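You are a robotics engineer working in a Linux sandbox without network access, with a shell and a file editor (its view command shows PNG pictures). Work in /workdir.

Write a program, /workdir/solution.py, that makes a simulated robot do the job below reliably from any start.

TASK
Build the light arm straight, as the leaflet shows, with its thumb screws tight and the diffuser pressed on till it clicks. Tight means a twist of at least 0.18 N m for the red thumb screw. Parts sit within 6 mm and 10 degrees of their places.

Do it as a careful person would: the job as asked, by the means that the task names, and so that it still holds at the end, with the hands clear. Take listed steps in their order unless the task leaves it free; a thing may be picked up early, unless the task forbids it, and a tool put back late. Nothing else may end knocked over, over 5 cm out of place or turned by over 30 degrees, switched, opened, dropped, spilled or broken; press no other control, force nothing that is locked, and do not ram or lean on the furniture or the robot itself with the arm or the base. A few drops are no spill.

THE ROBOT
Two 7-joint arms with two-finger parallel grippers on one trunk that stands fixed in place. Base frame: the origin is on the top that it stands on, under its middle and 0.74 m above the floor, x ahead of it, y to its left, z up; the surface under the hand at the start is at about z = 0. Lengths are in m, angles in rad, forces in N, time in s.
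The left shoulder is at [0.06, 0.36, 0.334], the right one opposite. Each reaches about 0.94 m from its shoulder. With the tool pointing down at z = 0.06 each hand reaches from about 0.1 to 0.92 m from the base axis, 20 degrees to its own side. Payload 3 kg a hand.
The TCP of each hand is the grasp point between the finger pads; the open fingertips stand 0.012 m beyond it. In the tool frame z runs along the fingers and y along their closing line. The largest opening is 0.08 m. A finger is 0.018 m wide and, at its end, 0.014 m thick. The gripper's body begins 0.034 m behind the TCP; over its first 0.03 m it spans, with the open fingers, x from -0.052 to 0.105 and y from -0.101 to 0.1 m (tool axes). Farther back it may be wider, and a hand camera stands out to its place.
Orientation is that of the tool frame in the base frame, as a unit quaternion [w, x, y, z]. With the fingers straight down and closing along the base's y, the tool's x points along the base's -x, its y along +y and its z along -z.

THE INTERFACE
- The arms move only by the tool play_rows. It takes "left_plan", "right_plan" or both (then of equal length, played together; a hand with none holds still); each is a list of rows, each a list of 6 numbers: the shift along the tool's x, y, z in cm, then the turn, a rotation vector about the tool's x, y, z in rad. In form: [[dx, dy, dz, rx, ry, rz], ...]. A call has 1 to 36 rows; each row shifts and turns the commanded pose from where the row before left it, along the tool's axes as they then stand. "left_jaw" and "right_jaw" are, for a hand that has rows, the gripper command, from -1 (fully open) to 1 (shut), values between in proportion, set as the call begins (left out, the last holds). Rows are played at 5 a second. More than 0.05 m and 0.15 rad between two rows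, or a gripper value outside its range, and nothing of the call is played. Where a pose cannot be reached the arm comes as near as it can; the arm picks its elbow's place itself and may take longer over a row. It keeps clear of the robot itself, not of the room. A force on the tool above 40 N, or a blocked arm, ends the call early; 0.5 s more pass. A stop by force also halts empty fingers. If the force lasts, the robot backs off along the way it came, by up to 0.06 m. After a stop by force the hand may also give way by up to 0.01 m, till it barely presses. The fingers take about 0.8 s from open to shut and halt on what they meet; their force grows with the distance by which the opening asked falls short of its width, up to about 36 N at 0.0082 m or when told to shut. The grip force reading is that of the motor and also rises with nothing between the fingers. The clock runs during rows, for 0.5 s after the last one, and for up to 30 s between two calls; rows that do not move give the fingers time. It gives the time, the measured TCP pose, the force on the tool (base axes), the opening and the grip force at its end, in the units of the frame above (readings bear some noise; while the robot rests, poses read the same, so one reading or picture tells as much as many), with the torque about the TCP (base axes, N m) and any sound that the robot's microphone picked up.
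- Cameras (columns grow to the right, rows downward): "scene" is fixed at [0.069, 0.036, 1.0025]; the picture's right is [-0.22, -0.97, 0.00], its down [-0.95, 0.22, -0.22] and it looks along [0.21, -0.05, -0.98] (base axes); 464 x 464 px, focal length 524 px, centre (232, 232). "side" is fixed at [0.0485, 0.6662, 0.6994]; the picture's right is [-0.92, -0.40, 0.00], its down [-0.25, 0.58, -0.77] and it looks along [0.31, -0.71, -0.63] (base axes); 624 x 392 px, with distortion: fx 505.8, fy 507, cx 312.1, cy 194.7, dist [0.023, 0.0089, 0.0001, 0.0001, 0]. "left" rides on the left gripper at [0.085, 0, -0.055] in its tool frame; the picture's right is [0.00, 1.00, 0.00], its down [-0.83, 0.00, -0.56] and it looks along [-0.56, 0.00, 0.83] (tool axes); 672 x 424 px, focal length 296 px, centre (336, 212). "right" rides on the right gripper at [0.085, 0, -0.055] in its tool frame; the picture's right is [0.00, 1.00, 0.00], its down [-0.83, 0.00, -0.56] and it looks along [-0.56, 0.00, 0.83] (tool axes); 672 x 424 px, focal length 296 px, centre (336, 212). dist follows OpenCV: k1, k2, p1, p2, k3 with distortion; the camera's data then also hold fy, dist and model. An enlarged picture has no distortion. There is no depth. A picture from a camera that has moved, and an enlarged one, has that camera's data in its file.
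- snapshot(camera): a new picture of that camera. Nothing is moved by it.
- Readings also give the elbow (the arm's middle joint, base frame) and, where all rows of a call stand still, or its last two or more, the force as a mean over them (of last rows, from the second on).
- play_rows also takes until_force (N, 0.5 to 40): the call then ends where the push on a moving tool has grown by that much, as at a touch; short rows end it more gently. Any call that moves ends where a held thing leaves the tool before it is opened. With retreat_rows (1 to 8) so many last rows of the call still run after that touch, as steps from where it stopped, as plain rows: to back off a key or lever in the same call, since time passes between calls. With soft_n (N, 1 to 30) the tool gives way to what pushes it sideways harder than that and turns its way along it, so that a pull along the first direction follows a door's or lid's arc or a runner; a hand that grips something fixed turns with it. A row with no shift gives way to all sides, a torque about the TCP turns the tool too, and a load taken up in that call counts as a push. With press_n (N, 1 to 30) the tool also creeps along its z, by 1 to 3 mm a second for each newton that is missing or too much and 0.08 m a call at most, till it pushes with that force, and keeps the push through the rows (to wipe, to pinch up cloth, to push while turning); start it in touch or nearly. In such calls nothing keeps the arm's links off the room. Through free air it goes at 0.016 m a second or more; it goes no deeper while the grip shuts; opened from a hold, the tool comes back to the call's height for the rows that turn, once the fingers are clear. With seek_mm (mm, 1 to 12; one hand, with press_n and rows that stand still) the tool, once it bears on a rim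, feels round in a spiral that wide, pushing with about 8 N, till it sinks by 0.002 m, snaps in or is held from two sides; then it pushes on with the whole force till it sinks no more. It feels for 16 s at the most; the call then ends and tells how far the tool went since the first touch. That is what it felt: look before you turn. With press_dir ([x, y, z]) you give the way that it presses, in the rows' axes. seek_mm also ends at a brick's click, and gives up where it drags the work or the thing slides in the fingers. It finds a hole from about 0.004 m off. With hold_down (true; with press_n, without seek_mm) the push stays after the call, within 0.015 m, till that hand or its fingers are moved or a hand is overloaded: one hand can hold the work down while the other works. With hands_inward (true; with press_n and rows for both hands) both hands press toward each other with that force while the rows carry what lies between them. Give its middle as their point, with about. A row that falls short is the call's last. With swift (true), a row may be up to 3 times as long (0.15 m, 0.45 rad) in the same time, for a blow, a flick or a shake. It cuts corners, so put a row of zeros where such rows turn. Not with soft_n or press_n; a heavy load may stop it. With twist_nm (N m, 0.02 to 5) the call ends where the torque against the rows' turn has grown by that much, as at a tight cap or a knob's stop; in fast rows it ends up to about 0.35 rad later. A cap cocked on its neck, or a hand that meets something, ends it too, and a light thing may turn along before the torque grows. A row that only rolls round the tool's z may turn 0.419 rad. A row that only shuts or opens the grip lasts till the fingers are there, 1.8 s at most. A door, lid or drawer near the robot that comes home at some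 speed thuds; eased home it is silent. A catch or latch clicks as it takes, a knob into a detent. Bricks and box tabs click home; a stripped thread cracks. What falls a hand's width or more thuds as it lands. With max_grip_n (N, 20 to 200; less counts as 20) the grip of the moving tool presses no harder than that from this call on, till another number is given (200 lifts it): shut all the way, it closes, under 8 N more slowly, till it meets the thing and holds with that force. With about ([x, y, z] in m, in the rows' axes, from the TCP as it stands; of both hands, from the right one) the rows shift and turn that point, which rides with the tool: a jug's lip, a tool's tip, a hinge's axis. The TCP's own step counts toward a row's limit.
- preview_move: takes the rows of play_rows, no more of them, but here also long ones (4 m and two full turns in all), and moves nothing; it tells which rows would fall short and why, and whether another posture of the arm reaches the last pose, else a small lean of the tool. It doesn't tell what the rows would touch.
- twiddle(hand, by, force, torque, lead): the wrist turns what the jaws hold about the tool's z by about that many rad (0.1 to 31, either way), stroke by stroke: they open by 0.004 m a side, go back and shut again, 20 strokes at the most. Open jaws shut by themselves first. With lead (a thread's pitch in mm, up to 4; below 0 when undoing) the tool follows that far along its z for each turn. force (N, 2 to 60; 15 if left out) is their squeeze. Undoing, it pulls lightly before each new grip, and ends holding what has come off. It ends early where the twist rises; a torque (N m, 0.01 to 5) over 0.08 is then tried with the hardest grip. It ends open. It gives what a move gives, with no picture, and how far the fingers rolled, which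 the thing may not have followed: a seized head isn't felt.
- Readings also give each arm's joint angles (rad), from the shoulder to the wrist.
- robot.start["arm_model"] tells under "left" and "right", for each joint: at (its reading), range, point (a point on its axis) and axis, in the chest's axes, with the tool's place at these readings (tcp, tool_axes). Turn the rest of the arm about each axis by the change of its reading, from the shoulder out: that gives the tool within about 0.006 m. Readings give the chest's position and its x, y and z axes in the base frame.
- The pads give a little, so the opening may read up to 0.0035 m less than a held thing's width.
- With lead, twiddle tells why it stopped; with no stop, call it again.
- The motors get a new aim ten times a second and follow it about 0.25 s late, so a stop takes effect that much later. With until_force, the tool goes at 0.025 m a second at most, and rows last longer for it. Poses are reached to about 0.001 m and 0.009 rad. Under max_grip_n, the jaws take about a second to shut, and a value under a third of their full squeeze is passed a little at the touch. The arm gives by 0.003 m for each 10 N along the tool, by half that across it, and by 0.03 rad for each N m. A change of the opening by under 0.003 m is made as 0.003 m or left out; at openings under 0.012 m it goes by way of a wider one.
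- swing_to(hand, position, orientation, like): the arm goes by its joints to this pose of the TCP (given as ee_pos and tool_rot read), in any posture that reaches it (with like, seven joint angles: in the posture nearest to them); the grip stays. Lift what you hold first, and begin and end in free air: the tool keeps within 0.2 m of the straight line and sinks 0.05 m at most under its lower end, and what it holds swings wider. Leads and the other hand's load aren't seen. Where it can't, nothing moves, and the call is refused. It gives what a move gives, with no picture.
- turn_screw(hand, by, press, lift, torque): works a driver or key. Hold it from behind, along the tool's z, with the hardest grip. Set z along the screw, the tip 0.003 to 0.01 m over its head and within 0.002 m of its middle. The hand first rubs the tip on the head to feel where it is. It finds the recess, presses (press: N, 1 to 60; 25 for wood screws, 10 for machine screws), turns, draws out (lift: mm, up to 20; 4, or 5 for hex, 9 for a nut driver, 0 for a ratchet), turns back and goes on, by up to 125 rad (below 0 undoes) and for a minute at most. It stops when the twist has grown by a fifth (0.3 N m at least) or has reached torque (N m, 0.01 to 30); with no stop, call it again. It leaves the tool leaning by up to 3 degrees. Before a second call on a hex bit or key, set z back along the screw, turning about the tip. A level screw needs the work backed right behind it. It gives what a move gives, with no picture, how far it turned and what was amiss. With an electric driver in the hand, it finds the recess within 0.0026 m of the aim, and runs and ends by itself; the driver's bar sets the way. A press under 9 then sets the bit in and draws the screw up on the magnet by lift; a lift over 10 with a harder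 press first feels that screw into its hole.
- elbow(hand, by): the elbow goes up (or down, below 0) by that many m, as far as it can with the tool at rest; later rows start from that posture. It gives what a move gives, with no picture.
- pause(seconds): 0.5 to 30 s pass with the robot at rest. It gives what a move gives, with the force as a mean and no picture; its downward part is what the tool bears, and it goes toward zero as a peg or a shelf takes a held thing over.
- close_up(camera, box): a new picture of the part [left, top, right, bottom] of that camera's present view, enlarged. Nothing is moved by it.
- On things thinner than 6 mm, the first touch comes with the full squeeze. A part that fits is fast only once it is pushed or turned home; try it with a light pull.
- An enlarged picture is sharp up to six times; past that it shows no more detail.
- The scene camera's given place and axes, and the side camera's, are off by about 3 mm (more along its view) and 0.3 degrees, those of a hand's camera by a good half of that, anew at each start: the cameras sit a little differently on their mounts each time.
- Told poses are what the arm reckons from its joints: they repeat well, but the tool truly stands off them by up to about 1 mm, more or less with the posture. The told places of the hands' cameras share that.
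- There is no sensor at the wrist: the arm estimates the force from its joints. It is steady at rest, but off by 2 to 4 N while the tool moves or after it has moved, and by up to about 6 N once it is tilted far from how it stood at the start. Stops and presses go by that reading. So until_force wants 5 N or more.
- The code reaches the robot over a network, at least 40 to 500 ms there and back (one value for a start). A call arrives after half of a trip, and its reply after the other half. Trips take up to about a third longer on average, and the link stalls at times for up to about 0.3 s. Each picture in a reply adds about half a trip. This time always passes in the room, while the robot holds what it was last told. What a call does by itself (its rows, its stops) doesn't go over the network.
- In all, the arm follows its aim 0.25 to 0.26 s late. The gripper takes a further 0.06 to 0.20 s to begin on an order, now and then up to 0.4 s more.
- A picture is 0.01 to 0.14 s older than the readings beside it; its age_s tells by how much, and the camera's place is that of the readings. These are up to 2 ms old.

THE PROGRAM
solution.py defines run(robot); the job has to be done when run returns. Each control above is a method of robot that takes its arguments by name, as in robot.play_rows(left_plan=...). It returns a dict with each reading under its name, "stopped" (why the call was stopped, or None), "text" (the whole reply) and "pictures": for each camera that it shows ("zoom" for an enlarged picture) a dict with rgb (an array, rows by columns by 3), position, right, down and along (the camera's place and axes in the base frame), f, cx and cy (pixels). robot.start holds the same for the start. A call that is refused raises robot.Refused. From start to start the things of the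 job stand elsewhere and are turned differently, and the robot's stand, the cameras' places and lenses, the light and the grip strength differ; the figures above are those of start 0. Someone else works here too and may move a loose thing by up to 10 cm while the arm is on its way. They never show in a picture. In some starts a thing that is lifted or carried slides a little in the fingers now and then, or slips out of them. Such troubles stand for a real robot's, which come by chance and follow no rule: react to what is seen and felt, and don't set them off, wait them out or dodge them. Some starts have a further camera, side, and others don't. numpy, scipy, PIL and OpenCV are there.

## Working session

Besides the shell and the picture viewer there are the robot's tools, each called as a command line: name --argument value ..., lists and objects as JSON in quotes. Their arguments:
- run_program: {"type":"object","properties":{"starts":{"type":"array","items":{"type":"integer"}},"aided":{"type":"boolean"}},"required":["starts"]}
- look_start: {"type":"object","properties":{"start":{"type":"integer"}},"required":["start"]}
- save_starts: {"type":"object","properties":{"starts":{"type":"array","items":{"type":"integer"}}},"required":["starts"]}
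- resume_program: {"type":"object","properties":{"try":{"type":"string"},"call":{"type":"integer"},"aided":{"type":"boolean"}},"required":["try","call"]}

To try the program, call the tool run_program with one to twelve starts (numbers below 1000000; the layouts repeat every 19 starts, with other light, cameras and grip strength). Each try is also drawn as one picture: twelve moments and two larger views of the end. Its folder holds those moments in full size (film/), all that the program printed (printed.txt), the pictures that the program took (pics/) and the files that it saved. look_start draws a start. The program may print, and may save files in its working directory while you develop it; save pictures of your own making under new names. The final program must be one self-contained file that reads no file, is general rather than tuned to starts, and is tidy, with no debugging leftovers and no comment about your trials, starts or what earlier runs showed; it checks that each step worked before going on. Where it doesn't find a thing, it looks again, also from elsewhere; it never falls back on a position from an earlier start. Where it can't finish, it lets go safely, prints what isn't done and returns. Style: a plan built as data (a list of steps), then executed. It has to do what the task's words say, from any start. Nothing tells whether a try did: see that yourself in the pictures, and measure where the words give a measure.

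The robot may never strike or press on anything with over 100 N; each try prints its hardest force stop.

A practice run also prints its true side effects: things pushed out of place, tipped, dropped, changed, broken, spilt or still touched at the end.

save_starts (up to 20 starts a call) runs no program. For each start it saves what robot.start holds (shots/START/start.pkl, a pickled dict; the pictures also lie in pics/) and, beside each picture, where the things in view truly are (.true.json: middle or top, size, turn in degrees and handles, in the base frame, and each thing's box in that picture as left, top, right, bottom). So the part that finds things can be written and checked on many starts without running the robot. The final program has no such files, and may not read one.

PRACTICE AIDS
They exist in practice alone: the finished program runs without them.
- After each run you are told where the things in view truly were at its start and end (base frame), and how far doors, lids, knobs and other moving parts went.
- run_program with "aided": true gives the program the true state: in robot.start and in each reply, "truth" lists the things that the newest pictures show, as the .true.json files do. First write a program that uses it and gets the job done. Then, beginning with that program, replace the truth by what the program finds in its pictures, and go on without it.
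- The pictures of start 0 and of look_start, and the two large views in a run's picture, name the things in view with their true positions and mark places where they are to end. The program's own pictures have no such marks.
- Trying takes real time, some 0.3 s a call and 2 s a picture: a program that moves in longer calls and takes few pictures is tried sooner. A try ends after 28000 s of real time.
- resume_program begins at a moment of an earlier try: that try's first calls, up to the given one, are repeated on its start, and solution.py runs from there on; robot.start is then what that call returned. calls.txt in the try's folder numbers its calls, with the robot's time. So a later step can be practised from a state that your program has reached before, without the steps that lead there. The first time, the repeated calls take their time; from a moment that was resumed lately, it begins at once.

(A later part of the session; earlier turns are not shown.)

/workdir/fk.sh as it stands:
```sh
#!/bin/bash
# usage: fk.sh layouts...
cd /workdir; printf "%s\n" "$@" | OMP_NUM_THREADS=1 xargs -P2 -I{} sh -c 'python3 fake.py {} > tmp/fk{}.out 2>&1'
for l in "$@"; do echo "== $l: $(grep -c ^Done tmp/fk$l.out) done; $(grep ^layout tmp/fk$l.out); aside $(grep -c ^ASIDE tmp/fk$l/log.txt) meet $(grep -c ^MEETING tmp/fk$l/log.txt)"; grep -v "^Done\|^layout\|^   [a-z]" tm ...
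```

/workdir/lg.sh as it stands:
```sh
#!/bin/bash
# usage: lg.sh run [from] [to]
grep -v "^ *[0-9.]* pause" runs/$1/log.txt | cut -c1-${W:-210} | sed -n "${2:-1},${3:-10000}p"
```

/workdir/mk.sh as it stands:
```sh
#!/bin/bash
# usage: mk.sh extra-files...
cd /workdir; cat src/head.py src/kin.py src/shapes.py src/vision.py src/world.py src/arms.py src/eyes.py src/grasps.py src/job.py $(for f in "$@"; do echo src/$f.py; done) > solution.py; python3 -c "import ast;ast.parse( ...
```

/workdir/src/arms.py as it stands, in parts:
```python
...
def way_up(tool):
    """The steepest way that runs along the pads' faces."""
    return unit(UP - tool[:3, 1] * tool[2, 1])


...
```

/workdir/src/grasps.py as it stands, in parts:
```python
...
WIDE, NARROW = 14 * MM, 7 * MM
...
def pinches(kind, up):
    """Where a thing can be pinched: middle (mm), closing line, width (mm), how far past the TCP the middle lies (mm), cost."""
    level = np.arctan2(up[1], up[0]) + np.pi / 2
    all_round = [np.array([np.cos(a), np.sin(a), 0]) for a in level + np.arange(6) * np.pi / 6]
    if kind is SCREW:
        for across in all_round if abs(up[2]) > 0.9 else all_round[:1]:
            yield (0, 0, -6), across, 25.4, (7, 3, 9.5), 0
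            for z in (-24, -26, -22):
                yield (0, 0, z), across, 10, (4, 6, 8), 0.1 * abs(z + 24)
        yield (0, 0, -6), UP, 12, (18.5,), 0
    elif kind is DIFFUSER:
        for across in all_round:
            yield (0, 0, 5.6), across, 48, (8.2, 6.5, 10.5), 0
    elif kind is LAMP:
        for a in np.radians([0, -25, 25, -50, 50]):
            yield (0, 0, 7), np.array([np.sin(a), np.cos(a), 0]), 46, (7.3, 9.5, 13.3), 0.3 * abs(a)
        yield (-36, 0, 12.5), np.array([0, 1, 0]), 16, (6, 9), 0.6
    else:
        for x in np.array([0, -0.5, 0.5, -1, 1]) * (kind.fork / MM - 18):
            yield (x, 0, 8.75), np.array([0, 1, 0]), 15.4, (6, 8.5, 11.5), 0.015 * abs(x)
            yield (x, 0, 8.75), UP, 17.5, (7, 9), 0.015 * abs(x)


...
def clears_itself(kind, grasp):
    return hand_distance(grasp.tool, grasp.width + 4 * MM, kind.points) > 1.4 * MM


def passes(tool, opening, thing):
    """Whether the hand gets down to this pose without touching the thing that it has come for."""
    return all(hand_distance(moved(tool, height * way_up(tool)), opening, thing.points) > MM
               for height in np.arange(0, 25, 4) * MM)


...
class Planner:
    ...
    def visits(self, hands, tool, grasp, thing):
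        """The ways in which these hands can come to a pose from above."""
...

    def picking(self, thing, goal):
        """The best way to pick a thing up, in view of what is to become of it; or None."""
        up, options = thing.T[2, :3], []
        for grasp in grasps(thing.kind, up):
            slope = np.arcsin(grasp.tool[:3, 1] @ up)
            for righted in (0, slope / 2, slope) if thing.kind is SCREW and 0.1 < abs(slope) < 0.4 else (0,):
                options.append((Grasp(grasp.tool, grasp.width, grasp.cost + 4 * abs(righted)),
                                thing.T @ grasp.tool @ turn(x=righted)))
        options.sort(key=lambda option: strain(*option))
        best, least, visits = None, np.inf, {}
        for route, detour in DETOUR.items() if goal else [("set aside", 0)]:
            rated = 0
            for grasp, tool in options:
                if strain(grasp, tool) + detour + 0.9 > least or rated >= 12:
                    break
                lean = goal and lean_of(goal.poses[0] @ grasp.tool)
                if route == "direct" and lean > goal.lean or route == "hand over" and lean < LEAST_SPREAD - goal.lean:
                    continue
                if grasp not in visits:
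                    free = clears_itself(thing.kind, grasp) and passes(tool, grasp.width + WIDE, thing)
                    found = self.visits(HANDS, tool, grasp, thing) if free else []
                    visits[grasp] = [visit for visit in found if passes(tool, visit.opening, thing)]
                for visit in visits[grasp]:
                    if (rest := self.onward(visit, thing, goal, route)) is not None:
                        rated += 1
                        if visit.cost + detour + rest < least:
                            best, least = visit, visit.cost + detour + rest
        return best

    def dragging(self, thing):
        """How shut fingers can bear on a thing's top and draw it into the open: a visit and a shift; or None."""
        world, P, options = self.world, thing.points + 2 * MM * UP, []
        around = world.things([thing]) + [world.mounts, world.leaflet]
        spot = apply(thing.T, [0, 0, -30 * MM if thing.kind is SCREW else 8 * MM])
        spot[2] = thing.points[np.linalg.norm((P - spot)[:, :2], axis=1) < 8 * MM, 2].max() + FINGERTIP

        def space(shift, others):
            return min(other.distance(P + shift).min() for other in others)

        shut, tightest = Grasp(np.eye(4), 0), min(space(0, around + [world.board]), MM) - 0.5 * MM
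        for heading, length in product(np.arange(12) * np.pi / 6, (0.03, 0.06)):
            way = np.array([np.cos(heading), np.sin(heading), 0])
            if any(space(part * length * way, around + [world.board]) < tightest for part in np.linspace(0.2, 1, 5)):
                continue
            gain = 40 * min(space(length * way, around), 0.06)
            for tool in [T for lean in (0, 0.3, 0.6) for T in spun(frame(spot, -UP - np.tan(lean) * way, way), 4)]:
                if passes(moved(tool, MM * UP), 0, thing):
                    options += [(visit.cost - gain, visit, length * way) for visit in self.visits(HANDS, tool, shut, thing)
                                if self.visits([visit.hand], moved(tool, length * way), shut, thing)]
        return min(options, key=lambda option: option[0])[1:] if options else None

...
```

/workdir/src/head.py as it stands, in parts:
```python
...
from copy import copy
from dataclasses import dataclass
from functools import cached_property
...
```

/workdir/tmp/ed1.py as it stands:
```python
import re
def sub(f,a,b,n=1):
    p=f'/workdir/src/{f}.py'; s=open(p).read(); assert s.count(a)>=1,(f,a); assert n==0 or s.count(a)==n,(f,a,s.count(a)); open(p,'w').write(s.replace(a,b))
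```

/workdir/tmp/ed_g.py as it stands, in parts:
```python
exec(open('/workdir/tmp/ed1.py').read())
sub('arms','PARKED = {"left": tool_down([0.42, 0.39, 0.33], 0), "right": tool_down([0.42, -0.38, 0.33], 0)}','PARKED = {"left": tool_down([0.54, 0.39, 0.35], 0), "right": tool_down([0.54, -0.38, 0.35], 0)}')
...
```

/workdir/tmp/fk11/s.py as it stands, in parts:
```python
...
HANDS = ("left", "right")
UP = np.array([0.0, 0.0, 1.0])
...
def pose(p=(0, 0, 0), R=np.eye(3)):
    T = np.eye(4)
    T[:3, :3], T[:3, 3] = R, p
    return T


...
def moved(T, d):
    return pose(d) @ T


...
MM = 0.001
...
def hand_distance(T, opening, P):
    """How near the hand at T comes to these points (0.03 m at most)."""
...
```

```bash
cd /workdir; cat > tmp/e.py <<'E'
exec(open('tmp/ed1.py').read())
sub('grasps','''            for z in (-24, -26, -22):
                yield (0, 0, z), across, 10, (4, 6, 8), 0.1 * abs(z + 24)
''','''            for z in (-26, -24, -22):
                yield (0, 0, z), across, 10, (4, 6, 8), 0.1 * (z + 26)
''')
sub('grasps','''def passes(tool, opening, thing):
    """Whether the hand gets down to this pose without touching the thing that it has come for."""
    return all(hand_distance(moved(tool, height * way_up(tool)), opening, thing.points) > MM
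               for height in np.arange(0, 25, 4) * MM)
''','''def leeway(tool, opening, thing):
    """How near the hand comes to the thing that it has come for, on its way down to this pose."""
    return min(hand_distance(moved(tool, height * way_up(tool)), opening, thing.points) for height in np.arange(0, 25, 4) * MM)
''')
sub('grasps','''                    free = clears_itself(thing.kind, grasp) and passes(tool, grasp.width + WIDE, thing)
                    found = self.visits(HANDS, tool, grasp, thing) if free else []
                    visits[grasp] = [visit for visit in found if passes(tool, visit.opening, thing)]
''','''                    visits[grasp] = self.descents(tool, grasp, thing)
''')
sub('grasps','''    def picking(self, thing, goal):''','''    def descents(self, tool, grasp, thing):
        """The visits to a pose round a thing on which the open fingers get past the thing itself."""
        if not clears_itself(thing.kind, grasp) or leeway(tool, grasp.width + WIDE, thing) < MM:
            return []
        return [replace(visit, cost=visit.cost + (1.5 * MM / spare) ** 2) for visit in self.visits(HANDS, tool, grasp, thing)
                if (spare := leeway(tool, visit.opening, thing)) > MM]

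    def picking(self, thing, goal):''')
sub('grasps','''                if passes(moved(tool, MM * UP), 0, thing):''','''                if leeway(moved(tool, MM * UP), 0, thing) > MM:''')
sub('head','import dataclass','import dataclass, replace')
E
python3 tmp/e.py; ./mk.sh debug; H=6 ./fk.sh 15 1 16 11 18 12 2>&1 | tail -50
```

```text
2165 solution.py
== 15: 12 done; layout 15 sim 1004 s, cpu 47 s, 107 views; aside 2 meet 19
== 1: 12 done; layout 1 sim 982 s, cpu 57 s, 111 views; aside 2 meet 31
== 16: 12 done; layout 16 sim 1049 s, cpu 52 s, 111 views; aside 2 meet 21
== 11: 12 done; layout 11 sim 1032 s, cpu 63 s, 111 views; aside 2 meet 37
== 18: 12 done; layout 18 sim 1081 s, cpu 49 s, 111 views; aside 2 meet 11
== 12: 12 done; layout 12 sim 1068 s, cpu 54 s, 111 views; aside 2 meet 28
```

```bash
cd /workdir; cat runs/02[12]_*/log.txt | grep ">>" | grep -v "head pan" | sed 's/[-0-9.]\+/N/g' | sort | uniq -c | sort -rn | head -30; grep -h -A6 "twiddle" runs/022_start38/log.txt | head -40
```

```text
    162          >> strokes: N
    162          >> fingers rolled: N
     67          >> stopped in row N (left hand): the force on the tool changed by as much as was asked; the commanded pose now lies on the row's line, as far along as the tool got
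     54          >> stopped: the twist at the wrist rose to the torque asked for
     50          >> stopped in row N (right hand): the force on the tool changed by as much as was asked; the commanded pose now lies on the row's line, as far along as the tool got
     18          >> heard: snap
      1          >> stopped in row N (right hand): the held thing left the tool; the commanded pose is now the measured one
      1          >> stopped in row N (left hand): the force on the tool passed its limit at N N (the readings are from after the stop); the commanded pose is now the measured one
   249.1 twiddle right {'by': 20, 'torque': 0.27, 'lead': 0.8} -> [364.5  93.3  56.8] F[0.3, 0.8, 2.7] w 0.0384 gf 0  (89.9s)
         >> fingers rolled: 18.151
         >> strokes: 7
   310.7 twiddle right {'by': 20, 'torque': 0.27, 'lead': 0.8} -> [364.7  93.8  54.8] F[1.1, 1.8, 0.1] w 0.0384 gf 0  (84.8s)
         >> fingers rolled: 15.708
         >> strokes: 6
   353.1 twiddle right {'by': 20, 'torque': 0.27, 'lead': 0.8} -> [364.7  93.7  54.1] F[0.1, 0.8, 0.1] w 0.0380 gf 0  (59.8s)
         >> fingers rolled: 4.084
         >> strokes: 5
         >> stopped: the twist at the wrist rose to the torque asked for
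         stopped: the twist at the wrist rose to the torque asked for
   354.9 play_rows right {'right_plan': 6} -> [365.9  92.7 115.1] F[-0.5, -0.7, 0.7] w 0.0380 gf 0  (1.2s)
   356.0 pause right {'seconds': 0.5} -> [365.7  92.8 114.8] F[-0.5, -0.7, 0.9] w 0.0380 gf 0  (0.7s)
--
   595.1 twiddle right {'by': 20, 'torque': 0.27, 'lead': 0.8} -> [364.6  13.2  55.8] F[0.6, 0.6, -0.3] w 0.0384 gf 0  (94.1s)
         >> fingers rolled: 18.326
         >> strokes: 7
   657.2 twiddle right {'by': 20, 'torque': 0.27, 'lead': 0.8} -> [364.1  14.   53.8] F[-0.3, 1.3, 0.2] w 0.0384 gf 0  (110.8s)
         >> fingers rolled: 15.708
         >> strokes: 6
   692.0 twiddle right {'by': 20, 'torque': 0.27, 'lead': 0.8} -> [364.4  12.5  53.7] F[1.5, 0.3, 0.9] w 0.0384 gf 0  (72.4s)
         >> fingers rolled: 3.63
         >> strokes: 4
         >> stopped: the twist at the wrist rose to the torque asked for
         stopped: the twist at the wrist rose to the torque asked for
   693.9 play_rows right {'right_plan': 6} -> [364.3  12.5 114.3] F[0.4, 1.9, 1.7] w 0.0384 gf 0  (1.7s)
   695.0 pause right {'seconds': 0.5} -> [364.3  12.4 114. ] F[0.4, 1.9, 1.7] w 0.0384 gf 0  (0.9s)
--
   971.4 twiddle right {'by': 20, 'torque': 0.27, 'lead': 0.8} -> [363.4 -39.4  55.9] F[-0.2, 0.3, 3.5] w 0.0384 gf 0  (132.6s)
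         >> fingers rolled: 18.5
         >> strokes: 7
  1033.6 twiddle right {'by': 20, 'torque': 0.27, 'lead': 0.8} -> [363.6 -39.7  54.5] F[0.1, -0.4, 1.9] w 0.0384 gf 0  (103.9s)
         >> fingers rolled: 15.708
         >> strokes: 6
  1076.3 twiddle right {'by': 20, 'torque': 0.27, 'lead': 0.8} -> [363.5 -39.4  53.5] F[-0.7, -1.2, 1.9] w 0.0384 gf 0  (83.7s)
         >> fingers rolled: 3.648
         >> strokes: 5
         >> stopped: the twist at the wrist rose to the torque asked for
         stopped: the twist at the wrist rose to the torque asked for
  1078.1 play_rows right {'right_plan': 6} -> [363.8 -40.3 115.2] F[-1.1, 0.5, 3.3] w 0.0384 gf 0  (1.5s)
```

run_program --starts '[53,57,58,59,60,61,62,63,64,65,66,67]'

```text
start 53: the program ran to its end; ended at 1214 s after 542 calls; force stops 0; side effects: none; picture: runs/023_start53/film.png
truly, at the start (base frame, m): long blue arm middle [0.245, -0.031, 0.017], turned -150.0 degrees; short gold arm middle [0.354, 0.034, 0.017], turned 152.0 degrees; video lamp middle [0.356, -0.057, 0.018], turned 0.0 degrees; red thumb screw middle [0.433, 0.044, 0.036], turned -90.0 degrees; red thumb screw middle [0.408, 0.1, 0.021], turned -124.0 degrees; red thumb screw middle [0.419, -0.189, 0.013], turned -5.0 degrees; white diffuser middle [0.262, 0.102, 0.016], turned 27.0 degrees; light arm leaflet middle [0.59, 0.029, 0.133], turned -89.0 degrees; screw holder middle [0.433, 0.0, 0.019], turned -90.0 degrees; hand grip middle [0.365, 0.196, 0.019], turned -90.0 degrees; light arm board middle [0.345, 0.08, 0.008], turned -90.0 degrees
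truly, at the end (base frame, m): long blue arm middle [0.365, 0.102, 0.017], turned -90.0 degrees; short gold arm middle [0.365, 0.036, 0.017], turned -91.0 degrees; video lamp middle [0.365, -0.017, 0.018], turned -90.0 degrees; red thumb screw middle [0.365, 0.142, 0.031], turned 177.0 degrees; red thumb screw middle [0.365, 0.062, 0.031], turned -73.0 degrees; red thumb screw middle [0.365, 0.01, 0.031], turned -136.0 degrees; white diffuser middle [0.365, -0.029, 0.03], turned -1.0 degrees; hand grip middle [0.365, 0.194, 0.019], turned -90.0 degrees
Done: find the board and the hand grip
Done: slide the long blue arm into the grip
Done: stand the first thumb screw in its joint
Done: tighten the first thumb screw
Trying to slide the short gold arm into the blue one: the right hand did not get hold of the short gold arm
Done: slide the short gold arm into the blue one
Done: stand the second thumb screw in its joint
Done: tighten the second thumb screw
Done: slide the lamp into the gold arm
Done: stand the third thumb screw in its joint
Done: tighten the third thumb screw
Done: set the diffuser on the lamp
Done: press the diffuser on till it clicks

start 57: the program ran to its end; ended at 1322 s after 529 calls; force stops 0; side effects: none; picture: runs/023_start57/film.png
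truly, at the start (base frame, m): long blue arm middle [0.274, 0.22, 0.017], turned -30.0 degrees; short gold arm middle [0.283, -0.009, 0.017], turned 68.0 degrees; video lamp middle [0.238, 0.126, 0.018], turned 36.0 degrees; red thumb screw middle [0.42, 0.087, 0.021], turned 48.0 degrees; red thumb screw middle [0.509, -0.037, 0.013], turned -15.0 degrees; red thumb screw middle [0.263, -0.123, 0.021], turned -157.0 degrees; white diffuser middle [0.301, -0.199, 0.016], turned -71.0 degrees; light arm leaflet middle [0.628, 0.018, 0.133], turned -90.0 degrees; hand grip middle [0.365, 0.146, 0.019], turned -90.0 degrees; screw holder middle [0.433, -0.05, 0.019], turned -90.0 degrees; light arm board middle [0.345, 0.03, 0.008], turned -90.0 degrees
truly, at the end (base frame, m): long blue arm middle [0.365, 0.054, 0.017], turned -90.0 degrees; short gold arm middle [0.365, -0.012, 0.017], turned -90.0 degrees; video lamp middle [0.365, -0.065, 0.018], turned -89.0 degrees; red thumb screw middle [0.365, 0.093, 0.031], turned -90.0 degrees; red thumb screw middle [0.364, -0.038, 0.031], turned 120.0 degrees; red thumb screw middle [0.365, 0.014, 0.031], turned 109.0 degrees; white diffuser middle [0.365, -0.077, 0.03], turned 120.0 degrees; hand grip middle [0.365, 0.146, 0.019], turned -90.0 degrees
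Done: find the board and the hand grip
Done: slide the long blue arm into the grip
Done: stand the first thumb screw in its joint
Done: tighten the first thumb screw
Done: slide the short gold arm into the blue one
Done: stand the second thumb screw in its joint
Done: tighten the second thumb screw
Done: slide the lamp into the gold arm
Done: stand the third thumb screw in its joint
Done: tighten the third thumb screw
Trying to set the diffuser on the lamp: the right arm was stopped: stopped (right hand): the held thing left the tool; the commanded pose is now the measured one
Trying to set the diffuser on the lamp: the white diffuser slipped out of the right hand
Done: set the diffuser on the lamp
Done: press the diffuser on till it clicks

start 58: the program ran to its end; ended at 1427 s after 616 calls; force stops 0; side effects: none; picture: runs/023_start58/film.png
truly, at the start (base frame, m): long blue arm middle [0.265, 0.077, 0.017], turned 138.0 degrees; short gold arm middle [0.283, -0.073, 0.017], turned 160.0 degrees; video lamp middle [0.459, -0.192, 0.018], turned 106.0 degrees; red thumb screw middle [0.455, 0.036, 0.013], turned 83.0 degrees; red thumb screw middle [0.39, -0.049, 0.02], turned -22.0 degrees; red thumb screw middle [0.446, -0.3, 0.009], turned -4.0 degrees; white diffuser middle [0.345, -0.136, 0.016], turned 102.0 degrees; light arm leaflet middle [0.616, 0.059, 0.133], turned -86.0 degrees; hand grip middle [0.365, 0.146, 0.019], turned -90.0 degrees; screw holder middle [0.433, -0.05, 0.019], turned -90.0 degrees; light arm board middle [0.345, 0.03, 0.008], turned -90.0 degrees
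truly, at the end (base frame, m): long blue arm middle [0.366, 0.052, 0.017], turned -90.0 degrees; short gold arm middle [0.366, -0.013, 0.017], turned -91.0 degrees; video lamp middle [0.365, -0.067, 0.018], turned -91.0 degrees; red thumb screw middle [0.367, 0.012, 0.031], turned -100.0 degrees; red thumb screw middle [0.367, 0.092, 0.031], turned 64.0 degrees; red thumb screw middle [0.366, -0.039, 0.031], turned -96.0 degrees; white diffuser middle [0.365, -0.079, 0.03], turned -94.0 degrees; light arm leaflet middle [0.616, 0.059, 0.133], turned -86.0 degrees; hand grip middle [0.367, 0.145, 0.019], turned -90.0 degrees
Done: find the board and the hand grip
Done: slide the long blue arm into the grip
Done: stand the first thumb screw in its joint
Done: tighten the first thumb screw
Trying to slide the short gold arm into the blue one: the short gold arm slipped out of the left hand
Trying to slide the short gold arm into the blue one: the short gold arm slipped out of the right hand
Done: slide the short gold arm into the blue one
Done: stand the second thumb screw in its joint
Done: tighten the second thumb screw
Done: slide the lamp into the gold arm
Trying to stand the third thumb screw in its joint: the red thumb screw slipped out of the right hand
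Done: stand the third thumb screw in its joint
Done: tighten the third thumb screw
Done: set the diffuser on the lamp
Done: press the diffuser on till it clicks

start 59: the program ran to its end; ended at 1269 s after 543 calls; force stops 0; side effects: none; picture: runs/023_start59/film.png
truly, at the start (base frame, m): long blue arm middle [0.232, 0.262, 0.017], turned -108.0 degrees; short gold arm middle [0.38, -0.012, 0.017], turned -98.0 degrees; video lamp middle [0.261, -0.218, 0.018], turned -13.0 degrees; red thumb screw middle [0.418, 0.086, 0.021], turned -146.0 degrees; red thumb screw middle [0.414, 0.154, 0.021], turned 46.0 degrees; red thumb screw middle [0.469, -0.237, 0.013], turned -21.0 degrees; white diffuser middle [0.344, -0.239, 0.016], turned -165.0 degrees; light arm leaflet middle [0.578, 0.018, 0.133], turned -90.0 degrees; hand grip middle [0.365, 0.146, 0.019], turned -90.0 degrees; screw holder middle [0.433, -0.05, 0.019], turned -90.0 degrees; light arm board middle [0.345, 0.03, 0.008], turned -90.0 degrees
truly, at the end (base frame, m): long blue arm middle [0.364, 0.052, 0.017], turned -90.0 degrees; short gold arm middle [0.365, -0.013, 0.017], turned -90.0 degrees; video lamp middle [0.364, -0.066, 0.018], turned -91.0 degrees; red thumb screw middle [0.365, 0.092, 0.031], turned -90.0 degrees; red thumb screw middle [0.365, 0.012, 0.031], turned -117.0 degrees; red thumb screw middle [0.365, -0.039, 0.031], turned -119.0 degrees; white diffuser middle [0.364, -0.079, 0.03], turned -137.0 degrees; hand grip middle [0.365, 0.145, 0.019], turned -90.0 degrees
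Done: find the board and the hand grip
Done: slide the long blue arm into the grip
Done: stand the first thumb screw in its joint
Done: tighten the first thumb screw
Done: slide the short gold arm into the blue one
Done: stand the second thumb screw in its joint
Done: tighten the second thumb screw
Done: slide the lamp into the gold arm
Done: stand the third thumb screw in its joint
Done: tighten the third thumb screw
Done: set the diffuser on the lamp
Done: press the diffuser on till it clicks

start 60: the program ran to its end; ended at 1128 s after 496 calls; force stops 0; side effects: none; picture: runs/023_start60/film.png
truly, at the start (base frame, m): long blue arm middle [0.274, 0.31, 0.017], turned -143.0 degrees; short gold arm middle [0.333, -0.006, 0.017], turned 177.0 degrees; video lamp middle [0.224, -0.115, 0.018], turned 26.0 degrees; red thumb screw middle [0.38, 0.05, 0.021], turned -174.0 degrees; red thumb screw middle [0.449, 0.119, 0.017], turned -8.0 degrees; red thumb screw middle [0.335, -0.139, 0.017], turned 97.0 degrees; white diffuser middle [0.228, 0.082, 0.016], turned -127.0 degrees; light arm leaflet middle [0.613, 0.111, 0.133], turned -88.0 degrees; screw holder middle [0.433, 0.0, 0.019], turned -90.0 degrees; light arm board middle [0.345, 0.08, 0.008], turned -90.0 degrees; hand grip middle [0.365, 0.196, 0.019], turned -90.0 degrees
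truly, at the end (base frame, m): long blue arm middle [0.366, 0.102, 0.017], turned -90.0 degrees; short gold arm middle [0.366, 0.036, 0.017], turned -89.0 degrees; video lamp middle [0.366, -0.017, 0.018], turned -91.0 degrees; red thumb screw middle [0.366, 0.01, 0.031], turned -67.0 degrees; red thumb screw middle [0.366, 0.142, 0.031], turned 60.0 degrees; red thumb screw middle [0.366, 0.062, 0.031], turned -123.0 degrees; white diffuser middle [0.365, -0.03, 0.03], turned 170.0 degrees; light arm leaflet middle [0.613, 0.111, 0.133], turned -88.0 degrees; hand grip middle [0.366, 0.195, 0.019], turned -90.0 degrees
Done: find the board and the hand grip
Done: slide the long blue arm into the grip
Done: stand the first thumb screw in its joint
Done: tighten the first thumb screw
Done: slide the short gold arm into the blue one
Done: stand the second thumb screw in its joint
Done: tighten the second thumb screw
Done: slide the lamp into the gold arm
Done: stand the third thumb screw in its joint
Done: tighten the third thumb screw
Done: set the diffuser on the lamp
Done: press the diffuser on till it clicks

start 61: the program ran to its end; ended at 1396 s after 657 calls; force stops 0; side effects: none; picture: runs/023_start61/film.png
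truly, at the start (base frame, m): long blue arm middle [0.269, 0.044, 0.017], turned 7.0 degrees; short gold arm middle [0.324, -0.071, 0.017], turned -15.0 degrees; video lamp middle [0.337, -0.226, 0.018], turned 140.0 degrees; red thumb screw middle [0.444, -0.068, 0.021], turned 47.0 degrees; red thumb screw middle [0.413, 0.048, 0.017], turned 107.0 degrees; red thumb screw middle [0.455, -0.32, 0.013], turned 88.0 degrees; white diffuser middle [0.241, -0.336, 0.014], turned 73.0 degrees; light arm leaflet middle [0.6, -0.042, 0.133], turned -93.0 degrees; hand grip middle [0.365, 0.046, 0.019], turned -90.0 degrees; screw holder middle [0.433, -0.15, 0.019], turned -90.0 degrees; light arm board middle [0.345, -0.07, 0.008], turned -90.0 degrees
truly, at the end (base frame, m): long blue arm middle [0.365, -0.047, 0.017], turned -90.0 degrees; short gold arm middle [0.365, -0.113, 0.017], turned -89.0 degrees; video lamp middle [0.365, -0.166, 0.018], turned -91.0 degrees; red thumb screw middle [0.365, -0.007, 0.031], turned -119.0 degrees; red thumb screw middle [0.365, -0.087, 0.031], turned -40.0 degrees; red thumb screw middle [0.365, -0.139, 0.031], turned 62.0 degrees; white diffuser middle [0.365, -0.178, 0.03], turned -41.0 degrees; screw holder middle [0.433, -0.15, 0.019], turned -90.0 degrees; light arm leaflet middle [0.6, -0.042, 0.133], turned -93.0 degrees
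Done: find the board and the hand grip
Trying to slide the long blue arm into the grip: the left hand did not get hold of the long blue arm
Done: slide the long blue arm into the grip
Done: stand the first thumb screw in its joint
Done: tighten the first thumb screw
Done: slide the short gold arm into the blue one
Done: stand the second thumb screw in its joint
Done: tighten the second thumb screw
Done: slide the lamp into the gold arm
Done: stand the third thumb screw in its joint
Done: tighten the third thumb screw
Done: set the diffuser on the lamp
Done: press the diffuser on till it clicks

start 62: the program ran to its end; ended at 1276 s after 555 calls; force stops 0; side effects: none; picture: runs/023_start62/film.png
truly, at the start (base frame, m): long blue arm middle [0.217, 0.139, 0.015], turned 28.0 degrees; short gold arm middle [0.309, -0.012, 0.017], turned 124.0 degrees; video lamp middle [0.371, -0.129, 0.018], turned -80.0 degrees; red thumb screw middle [0.403, 0.091, 0.021], turned -107.0 degrees; red thumb screw middle [0.427, 0.03, 0.017], turned 12.0 degrees; red thumb screw middle [0.321, -0.162, 0.021], turned -82.0 degrees; white diffuser middle [0.502, -0.309, 0.008], turned 6.0 degrees; screw holder middle [0.433, -0.1, 0.019], turned -90.0 degrees; light arm leaflet middle [0.606, -0.022, 0.133], turned -87.0 degrees; light arm board middle [0.345, -0.02, 0.008], turned -90.0 degrees; hand grip middle [0.365, 0.096, 0.019], turned -90.0 degrees
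truly, at the end (base frame, m): long blue arm middle [0.365, 0.002, 0.017], turned -90.0 degrees; short gold arm middle [0.365, -0.063, 0.017], turned -89.0 degrees; video lamp middle [0.365, -0.117, 0.018], turned -90.0 degrees; red thumb screw middle [0.366, -0.089, 0.031], turned 115.0 degrees; red thumb screw middle [0.365, 0.042, 0.031], turned -48.0 degrees; red thumb screw middle [0.365, -0.038, 0.031], turned 114.0 degrees; white diffuser middle [0.365, -0.129, 0.03], turned -17.0 degrees; screw holder middle [0.433, -0.1, 0.019], turned -90.0 degrees; light arm leaflet middle [0.606, -0.022, 0.133], turned -87.0 degrees
Done: find the board and the hand grip
Done: slide the long blue arm into the grip
Trying to stand the first thumb screw in its joint: the red thumb screw slipped out of the left hand
Done: stand the first thumb screw in its joint
Done: tighten the first thumb screw
Done: slide the short gold arm into the blue one
Trying to stand the second thumb screw in its joint: the red thumb screw slipped out of the right hand
Done: stand the second thumb screw in its joint
Done: tighten the second thumb screw
Done: slide the lamp into the gold arm
Done: stand the third thumb screw in its joint
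Done: tighten the third thumb screw
Done: set the diffuser on the lamp
Done: press the diffuser on till it clicks

start 63: the program ran to its end; ended at 1191 s after 479 calls; force stops 0; side effects: none; picture: runs/023_start63/film.png
truly, at the start (base frame, m): long blue arm middle [0.283, 0.209, 0.017], turned 105.0 degrees; short gold arm middle [0.309, -0.013, 0.017], turned -66.0 degrees; video lamp middle [0.447, -0.159, 0.018], turned 136.0 degrees; red thumb screw middle [0.486, 0.022, 0.012], turned -153.0 degrees; red thumb screw middle [0.404, 0.11, 0.017], turned 149.0 degrees; red thumb screw middle [0.358, -0.18, 0.021], turned 108.0 degrees; white diffuser middle [0.308, -0.201, 0.014], turned -107.0 degrees; light arm leaflet middle [0.616, 0.062, 0.133], turned -88.0 degrees; hand grip middle [0.365, 0.196, 0.019], turned -90.0 degrees; screw holder middle [0.433, 0.0, 0.019], turned -90.0 degrees; light arm board middle [0.345, 0.08, 0.008], turned -90.0 degrees
truly, at the end (base frame, m): long blue arm middle [0.365, 0.103, 0.017], turned -90.0 degrees; short gold arm middle [0.364, 0.038, 0.017], turned -90.0 degrees; video lamp middle [0.364, -0.016, 0.018], turned -90.0 degrees; red thumb screw middle [0.365, 0.012, 0.031], turned 80.0 degrees; red thumb screw middle [0.364, 0.143, 0.031], turned 93.0 degrees; red thumb screw middle [0.365, 0.063, 0.031], turned 49.0 degrees; white diffuser middle [0.364, -0.028, 0.03], turned 105.0 degrees; hand grip middle [0.364, 0.196, 0.019], turned -90.0 degrees; light arm leaflet middle [0.616, 0.062, 0.133], turned -88.0 degrees
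Done: find the board and the hand grip
Done: slide the long blue arm into the grip
Done: stand the first thumb screw in its joint
Done: tighten the first thumb screw
Done: slide the short gold arm into the blue one
Done: stand the second thumb screw in its joint
Done: tighten the second thumb screw
Done: slide the lamp into the gold arm
Done: stand the third thumb screw in its joint
Done: tighten the third thumb screw
Done: set the diffuser on the lamp
Done: press the diffuser on till it clicks

start 64: the program ran to its end; ended at 1271 s after 570 calls; force stops 0; side effects: none; picture: runs/023_start64/film.png
truly, at the start (base frame, m): long blue arm middle [0.292, 0.213, 0.017], turned -39.0 degrees; short gold arm middle [0.271, 0.033, 0.017], turned 86.0 degrees; video lamp middle [0.172, 0.046, 0.018], turned -11.0 degrees; red thumb screw middle [0.397, 0.079, 0.021], turned 82.0 degrees; red thumb screw middle [0.371, -0.012, 0.021], turned 119.0 degrees; red thumb screw middle [0.408, -0.286, 0.013], turned 99.0 degrees; white diffuser middle [0.304, -0.25, 0.016], turned 87.0 degrees; light arm leaflet middle [0.546, 0.009, 0.133], turned -87.0 degrees; screw holder middle [0.383, -0.1, 0.019], turned -90.0 degrees; hand grip middle [0.315, 0.096, 0.019], turned -90.0 degrees; light arm board middle [0.295, -0.02, 0.008], turned -90.0 degrees
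truly, at the end (base frame, m): long blue arm middle [0.315, 0.003, 0.017], turned -90.0 degrees; short gold arm middle [0.315, -0.063, 0.017], turned -91.0 degrees; video lamp middle [0.314, -0.117, 0.018], turned -91.0 degrees; red thumb screw middle [0.315, -0.037, 0.031], turned -9.0 degrees; red thumb screw middle [0.316, 0.043, 0.031], turned 1.0 degrees; red thumb screw middle [0.315, -0.089, 0.031], turned 91.0 degrees; white diffuser middle [0.314, -0.129, 0.03], turned 111.0 degrees
Done: find the board and the hand grip
Done: slide the long blue arm into the grip
Done: stand the first thumb screw in its joint
Done: tighten the first thumb screw
Done: slide the short gold arm into the blue one
Trying to stand the second thumb screw in its joint: the red thumb screw slipped out of the left hand
Done: stand the second thumb screw in its joint
Done: tighten the second thumb screw
Done: slide the lamp into the gold arm
Done: stand the third thumb screw in its joint
Trying to tighten the third thumb screw: the left arm finds no way there
Done: tighten the third thumb screw
Done: set the diffuser on the lamp
Done: press the diffuser on till it clicks

start 65: the program ran to its end; ended at 1146 s after 520 calls; force stops 0; side effects: none; picture: runs/023_start65/film.png
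truly, at the start (base frame, m): long blue arm middle [0.2, 0.198, 0.009], turned -85.0 degrees; short gold arm middle [0.334, -0.068, 0.017], turned 161.0 degrees; video lamp middle [0.2, -0.262, 0.014], turned 26.0 degrees; red thumb screw middle [0.432, -0.011, 0.017], turned -139.0 degrees; red thumb screw middle [0.433, -0.15, 0.036], turned -90.0 degrees; red thumb screw middle [0.382, -0.33, 0.013], turned -1.0 degrees; white diffuser middle [0.265, -0.345, 0.015], turned 6.0 degrees; light arm leaflet middle [0.615, -0.076, 0.133], turned -86.0 degrees; screw holder middle [0.433, -0.15, 0.019], turned -90.0 degrees; hand grip middle [0.365, 0.046, 0.019], turned -90.0 degrees; light arm board middle [0.345, -0.07, 0.008], turned -90.0 degrees
truly, at the end (base frame, m): long blue arm middle [0.363, -0.047, 0.017], turned -90.0 degrees; short gold arm middle [0.363, -0.112, 0.017], turned -90.0 degrees; video lamp middle [0.364, -0.166, 0.018], turned -89.0 degrees; red thumb screw middle [0.364, -0.006, 0.031], turned 65.0 degrees; red thumb screw middle [0.364, -0.087, 0.031], turned 2.0 degrees; red thumb screw middle [0.363, -0.138, 0.031], turned -162.0 degrees; white diffuser middle [0.364, -0.178, 0.03], turned -108.0 degrees; light arm leaflet middle [0.615, -0.076, 0.133], turned -86.0 degrees; screw holder middle [0.433, -0.15, 0.019], turned -90.0 degrees
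Done: find the board and the hand grip
Done: slide the long blue arm into the grip
Done: stand the first thumb screw in its joint
Done: tighten the first thumb screw
Done: slide the short gold arm into the blue one
Done: stand the second thumb screw in its joint
Done: tighten the second thumb screw
Done: slide the lamp into the gold arm
Done: stand the third thumb screw in its joint
Done: tighten the third thumb screw
Done: set the diffuser on the lamp
Done: press the diffuser on till it clicks

start 66: the program ran to its end; ended at 1139 s after 499 calls; force stops 0; side effects: none; picture: runs/023_start66/film.png
truly, at the start (base frame, m): long blue arm middle [0.287, 0.223, 0.017], turned 25.0 degrees; short gold arm middle [0.312, -0.03, 0.017], turned 166.0 degrees; video lamp middle [0.216, 0.066, 0.015], turned 62.0 degrees; red thumb screw middle [0.487, 0.01, 0.009], turned 22.0 degrees; red thumb screw middle [0.429, 0.056, 0.017], turned -124.0 degrees; red thumb screw middle [0.371, -0.18, 0.021], turned 38.0 degrees; white diffuser middle [0.301, -0.25, 0.014], turned -62.0 degrees; light arm leaflet middle [0.617, 0.04, 0.133], turned -89.0 degrees; screw holder middle [0.433, -0.05, 0.019], turned -90.0 degrees; hand grip middle [0.365, 0.146, 0.019], turned -90.0 degrees; light arm board middle [0.345, 0.03, 0.008], turned -90.0 degrees
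truly, at the end (base frame, m): long blue arm middle [0.365, 0.052, 0.017], turned -90.0 degrees; short gold arm middle [0.365, -0.014, 0.017], turned -90.0 degrees; video lamp middle [0.365, -0.067, 0.018], turned -90.0 degrees; red thumb screw middle [0.365, -0.04, 0.031], turned -77.0 degrees; red thumb screw middle [0.365, 0.012, 0.031], turned -115.0 degrees; red thumb screw middle [0.365, 0.092, 0.031], turned 45.0 degrees; white diffuser middle [0.365, -0.079, 0.03], turned 91.0 degrees; hand grip middle [0.365, 0.145, 0.019], turned -90.0 degrees; light arm leaflet middle [0.617, 0.04, 0.133], turned -89.0 degrees
Done: find the board and the hand grip
Done: slide the long blue arm into the grip
Done: stand the first thumb screw in its joint
Done: tighten the first thumb screw
Done: slide the short gold arm into the blue one
Done: stand the second thumb screw in its joint
Done: tighten the second thumb screw
Done: slide the lamp into the gold arm
Done: stand the third thumb screw in its joint
Done: tighten the third thumb screw
Done: set the diffuser on the lamp
Done: press the diffuser on till it clicks

start 67: the program ran to its end; ended at 1251 s after 563 calls; force stops 0; side effects: none; picture: runs/023_start67/film.png
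truly, at the start (base frame, m): long blue arm middle [0.135, 0.186, 0.009], turned 113.0 degrees; short gold arm middle [0.3, 0.049, 0.017], turned 165.0 degrees; video lamp middle [0.215, -0.233, 0.015], turned 57.0 degrees; red thumb screw middle [0.496, 0.031, 0.023], turned 0.0 degrees; red thumb screw middle [0.364, 0.001, 0.031], turned -95.0 degrees; red thumb screw middle [0.226, -0.117, 0.014], turned -125.0 degrees; white diffuser middle [0.38, -0.21, 0.016], turned 175.0 degrees; light arm leaflet middle [0.611, -0.014, 0.133], turned -95.0 degrees; hand grip middle [0.365, 0.146, 0.019], turned -90.0 degrees; screw holder middle [0.433, -0.05, 0.019], turned -90.0 degrees; light arm board middle [0.345, 0.03, 0.008], turned -90.0 degrees
truly, at the end (base frame, m): long blue arm middle [0.365, 0.053, 0.017], turned -90.0 degrees; short gold arm middle [0.364, -0.013, 0.017], turned -90.0 degrees; video lamp middle [0.364, -0.066, 0.018], turned -91.0 degrees; red thumb screw middle [0.364, -0.039, 0.031], turned 63.0 degrees; red thumb screw middle [0.365, 0.093, 0.031], turned -88.0 degrees; red thumb screw middle [0.365, 0.013, 0.031], turned -163.0 degrees; white diffuser middle [0.364, -0.078, 0.03], turned -124.0 degrees; hand grip middle [0.365, 0.146, 0.019], turned -90.0 degrees
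Done: find the board and the hand grip
Done: slide the long blue arm into the grip
Done: stand the first thumb screw in its joint
Done: tighten the first thumb screw
Trying to slide the short gold arm into the blue one: the left hand did not get hold of the short gold arm
Done: slide the short gold arm into the blue one
Done: stand the second thumb screw in its joint
Done: tighten the second thumb screw
Done: slide the lamp into the gold arm
Done: stand the third thumb screw in its joint
Done: tighten the third thumb screw
Done: set the diffuser on the lamp
Done: press the diffuser on till it clicks
```

```bash
cd /workdir; for r in 57 58 62 64; do echo "### $r"; W=330 ./lg.sh 023_start$r | grep -v "head pan\|identify\|  view" | grep -B7 "===== Trying" | cut -c1-200; done
```

```text
### 57
  1248.3 play_rows right {'right_plan': 8} -> [268.3  -3.7 114.5] F[-0.5, 0.0, -0.4] w 0.0460 gf 17  (3.5s)
HELD True white diffuser share 0.82 (18) [269.03  -4.57 105.28] yaw 0.60 up [-0.035 -0.021 -0.999] moved [ 0.05 -0.57 -6.53] 4.8deg hold [0.73 0.47 9.16] axis [-0.083 -0.002  0.997] [0.4s cpu]
ASIDE right tool [271.6  -0.1  33.4] z [-0.08 -0.02 -1.  ] y [-0.25  0.97  0.  ] lean 5 open 60 cost 0.35 | grasp [-1.  -1.2 -9.1] z [0.07 0.04 1.  ] w 46.5 [0.5s cpu]
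  1253.4 swing_to right {} -> [270.9  -3.2 114.1] F[-1.6, -0.3, -0.6] w 0.0281 gf 0 q[ 0.61  0.08  0.41  2.66 -0.09  0.43 -0.55] (5.3s)
         >> heard: thud
         >> stopped (right hand): the held thing left the tool; the commanded pose is now the measured one
         stopped: stopped (right hand): the held thing left the tool; the commanded pose is now the measured one
===== Trying to set the diffuser on the lamp: the right arm was stopped: stopped (right hand): the held thing left the tool; the commanded pose is now the measured one
SURVEY
  1258.4 play_rows right {'right_plan': 1, 'right_jaw': 0.5} -> [ 539.7 -379.9  349.7] F[-0.9, -0.9, 0.0] w 0.0199 gf 0  (1.6s)
===== Trying to set the diffuser on the lamp: the white diffuser slipped out of the right hand
### 58
   406.9 play_rows left {'left_plan': 1, 'left_jaw': 0.2649999999999999} -> [283.3 -71.2 115.4] F[1.2, -0.4, 1.4] w 0.0290 gf 0  (1.0s)
REFIT True short gold arm share 0.89 (1) [284.53 -72.31   8.7 ] yaw 159.57 up [-0.024 -0.01   1.   ] moved [ 1.36 -0.77  0.58] 1.4deg [0.1s cpu]
   409.6 play_rows left {'left_plan': 1} -> [283.6 -73.1 115.4] F[0.6, -1.0, 1.1] w 0.0290 gf 0  (1.0s)
   414.1 play_rows left {'left_plan': 4, 'until_force': 10} -> [284.8 -72.5  23.6] F[0.6, -0.8, 2.3] w 0.0290 gf 0  (3.2s)
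   415.5 play_rows left {'left_plan': 1, 'left_jaw': 1.0, 'max_grip_n': 200} -> [284.8 -72.4  23.7] F[0.5, -0.8, 2.6] w 0.0154 gf 26  (1.7s)
   418.1 play_rows left {'left_plan': 1, 'left_jaw': 0.5} -> [285.1 -72.4  64.5] F[0.4, -0.6, 0.9] w 0.0200 gf 0  (1.0s)
   419.9 play_rows left {'left_plan': 5} -> [284.5 -72.3 115.2] F[0.7, -0.6, 1.0] w 0.0200 gf 0  (1.7s)
===== Trying to slide the short gold arm into the blue one: the short gold arm slipped out of the left hand
--
   450.8 play_rows right {'right_plan': 1, 'right_jaw': 0.2649999999999999} -> [283.7 -68.5 114.6] F[0.3, 0.3, -0.1] w 0.0294 gf 0  (1.0s)
REFIT True short gold arm share 0.89 (1) [283.49 -70.04   8.03] yaw 159.44 up [ 0.01  -0.003  1.   ] moved [ 0.22 -1.61 -0.1 ] 0.6deg [0.1s cpu]
   453.5 play_rows right {'right_plan': 1} -> [283.9 -70.8 114.9] F[0.7, 1.2, -1.0] w 0.0294 gf 0  (1.0s)
   457.9 play_rows right {'right_plan': 4, 'until_force': 10} -> [283.5 -70.4  22.9] F[-0.1, -0.5, 1.9] w 0.0294 gf 0  (5.5s)
   459.3 play_rows right {'right_plan': 1, 'right_jaw': 1.0, 'max_grip_n': 200} -> [283.5 -70.5  22.6] F[0.0, -0.4, 2.4] w 0.0154 gf 26  (2.8s)
   462.4 play_rows right {'right_plan': 1, 'right_jaw': 0.5} -> [283.6 -71.1  81.4] F[-0.8, 1.3, -1.0] w 0.0200 gf 0  (2.5s)
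   463.7 play_rows right {'right_plan': 3} -> [283.  -71.5 115.4] F[-0.7, 0.5, -1.1] w 0.0200 gf 0  (2.0s)
===== Trying to slide the short gold arm into the blue one: the short gold arm slipped out of the right hand
--
  1019.6 swing_to right {} -> [ 449.7 -302.5  114.9] F[0.7, 0.5, -0.2] w 0.0384 gf 0 q[-0.01  0.08  0.08  2.6   0.42  0.7   0.61] (1.3s)
  1021.8 play_rows right {'right_plan': 1, 'right_jaw': 0.4} -> [ 448.9 -303.9  114.9] F[0.7, 0.5, 0.2] w 0.0243 gf 0  (1.4s)
REFIT True red thumb screw share 0.96 (1) [ 433.51 -283.76   16.14] yaw -5.64 up [ 0.895 -0.298  0.333] moved [ 1.49 -1.08  0.07] 0.7deg [0.1s cpu]
  1024.6 play_rows right {'right_plan': 1} -> [ 450.7 -304.8  114.5] F[0.0, 1.1, 0.7] w 0.0243 gf 0  (0.9s)
  1029.3 play_rows right {'right_plan': 4, 'until_force': 10} -> [ 450.7 -305.    15. ] F[0.7, -0.2, 1.0] w 0.0243 gf 0  (3.6s)
  1030.7 play_rows right {'right_plan': 1, 'right_jaw': 1.0, 'max_grip_n': 200} -> [ 450.5 -305.    15. ] F[-0.2, 0.4, 0.3] w 0.0086 gf 26  (1.4s)
  1034.7 play_rows right {'right_plan': 1, 'right_jaw': 0.5} -> [ 449.9 -305.4  116. ] F[0.7, -0.2, -1.2] w 0.0200 gf 0  (1.3s)
===== Trying to stand the third thumb screw in its joint: the red thumb screw slipped out of the right hand
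### 62
   139.0 play_rows left {'left_plan': 1} -> [ 326.1 -160.1  114.7] F[-0.2, 0.8, -0.4] w 0.0244 gf 0  (0.9s)
   143.3 play_rows left {'left_plan': 4, 'until_force': 10} -> [ 325.8 -159.9   23.9] F[0.1, 0.4, -0.2] w 0.0244 gf 0  (3.2s)
   144.5 play_rows left {'left_plan': 2} -> [ 326.4 -160.    24.4] F[0.3, 0.3, -0.4] w 0.0244 gf 0  (1.0s)
   145.6 play_rows left {'left_plan': 2} -> [ 325.7 -161.    23.9] F[0.9, 0.4, -0.1] w 0.0244 gf 0  (0.8s)
   146.9 play_rows left {'left_plan': 1, 'left_jaw': 1.0, 'max_grip_n': 200} -> [ 325.8 -161.    24. ] F[1.0, 0.4, 0.0] w 0.0085 gf 26  (1.5s)
   149.6 play_rows left {'left_plan': 1, 'left_jaw': 0.5} -> [ 325.  -160.5   82.4] F[1.2, 2.1, -0.7] w 0.0200 gf 0  (0.9s)
   150.9 play_rows left {'left_plan': 3} -> [ 324.6 -160.5  115.3] F[-0.1, 0.6, -1.8] w 0.0200 gf 0  (0.9s)
===== Trying to stand the first thumb screw in its joint: the red thumb screw slipped out of the left hand
--
   598.6 swing_to right {} -> [398.2  90.9 115.6] F[-0.1, 1.9, -0.1] w 0.0385 gf 0 q[ 0.74  0.38  0.2   2.2  -0.45  0.55 -1.56] (2.5s)
   600.0 play_rows right {'right_plan': 1, 'right_jaw': 0.575} -> [397.8  91.2 115.1] F[-0.3, 1.8, -0.3] w 0.0174 gf 0  (1.1s)
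REFIT True red thumb screw share 0.95 (1) [424.61  81.92  21.4 ] yaw -115.92 up [ 0.982 -0.188  0.028] moved [ 0.73 -1.29 -0.74] 11.4deg [0.1s cpu]
   602.7 play_rows right {'right_plan': 1} -> [398.8  90.1 115.5] F[0.0, 1.6, -0.3] w 0.0174 gf 0  (1.1s)
   606.9 play_rows right {'right_plan': 4, 'until_force': 10} -> [398.8  90.4  28.8] F[1.3, 1.1, 3.1] w 0.0174 gf 0  (3.3s)
   608.0 play_rows right {'right_plan': 1, 'right_jaw': 1.0, 'max_grip_n': 200} -> [398.8  90.4  28.8] F[1.2, 1.1, 3.0] w 0.0089 gf 26  (1.5s)
   611.7 play_rows right {'right_plan': 1, 'right_jaw': 0.5} -> [399.   90.2 115. ] F[-0.6, 0.3, 0.6] w 0.0200 gf 0  (1.3s)
===== Trying to stand the second thumb screw in its joint: the red thumb screw slipped out of the right hand
### 64
   518.6 play_rows left {'left_plan': 1, 'left_jaw': 0.4} -> [400.   79.4 114.9] F[-1.4, 0.1, 1.0] w 0.0241 gf 0  (1.3s)
REFIT True red thumb screw share 0.95 (1) [375.69  81.71  21.08] yaw 74.21 up [ 0.977 -0.212  0.031] moved [ 2.26 -1.07 -0.53] 2.6deg [0.1s cpu]
   520.7 play_rows left {'left_plan': 1} -> [401.6  78.  115.2] F[-1.0, 1.3, 2.2] w 0.0241 gf 0  (1.0s)
   525.0 play_rows left {'left_plan': 4, 'until_force': 10} -> [402.2  78.   24.7] F[-0.2, -0.9, 0.1] w 0.0241 gf 0  (4.6s)
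   526.2 play_rows left {'left_plan': 1, 'left_jaw': 1.0, 'max_grip_n': 200} -> [402.2  78.1  24.7] F[-2.5, 0.8, 0.5] w 0.0086 gf 34  (2.7s)
   528.7 play_rows left {'left_plan': 1, 'left_jaw': 0.5} -> [402.   78.   83.5] F[-2.9, -0.5, 1.2] w 0.0202 gf 0  (1.4s)
   529.9 play_rows left {'left_plan': 3} -> [402.2  78.3 115.5] F[-0.3, 0.6, 0.0] w 0.0202 gf 0  (1.4s)
===== Trying to stand the second thumb screw in its joint: the red thumb screw slipped out of the left hand
--
  1013.1 play_rows right {'right_plan': 5, 'until_force': 7} -> [313.9 -89.9  60. ] F[0.5, 0.1, 2.8] w 0.0241 gf 35  (4.7s)
         >> stopped in row 5 (right hand): the force on the tool changed by as much as was asked; the commanded pose now lies on the row's line, as far along as the tool got
         stopped: stopped in row 5 (right hand): the force on the tool changed by as much as was asked; the commanded pose now lies on the row's line, as far along as the tool got
  1014.1 play_rows right {'right_plan': 1, 'right_jaw': 0.03499999999999992} -> [313.9 -89.8  60. ] F[0.7, 0.3, 2.6] w 0.0392 gf 0  (2.3s)
  1015.8 play_rows right {'right_plan': 5} -> [313.4 -90.  114.9] F[0.5, 0.8, -0.5] w 0.0392 gf 0  (1.6s)
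===== Done: stand the third thumb screw in its joint
  1018.0 swing_to right {} -> [ 539.8 -381.   350.1] F[-0.1, 1.6, 1.0] w 0.0392 gf 0 q[-0.02 -0.22 -0.02  2.26 -0.    1.09 -0.04] (2.1s)
===== Trying to tighten the third thumb screw: the left arm finds no way there
```

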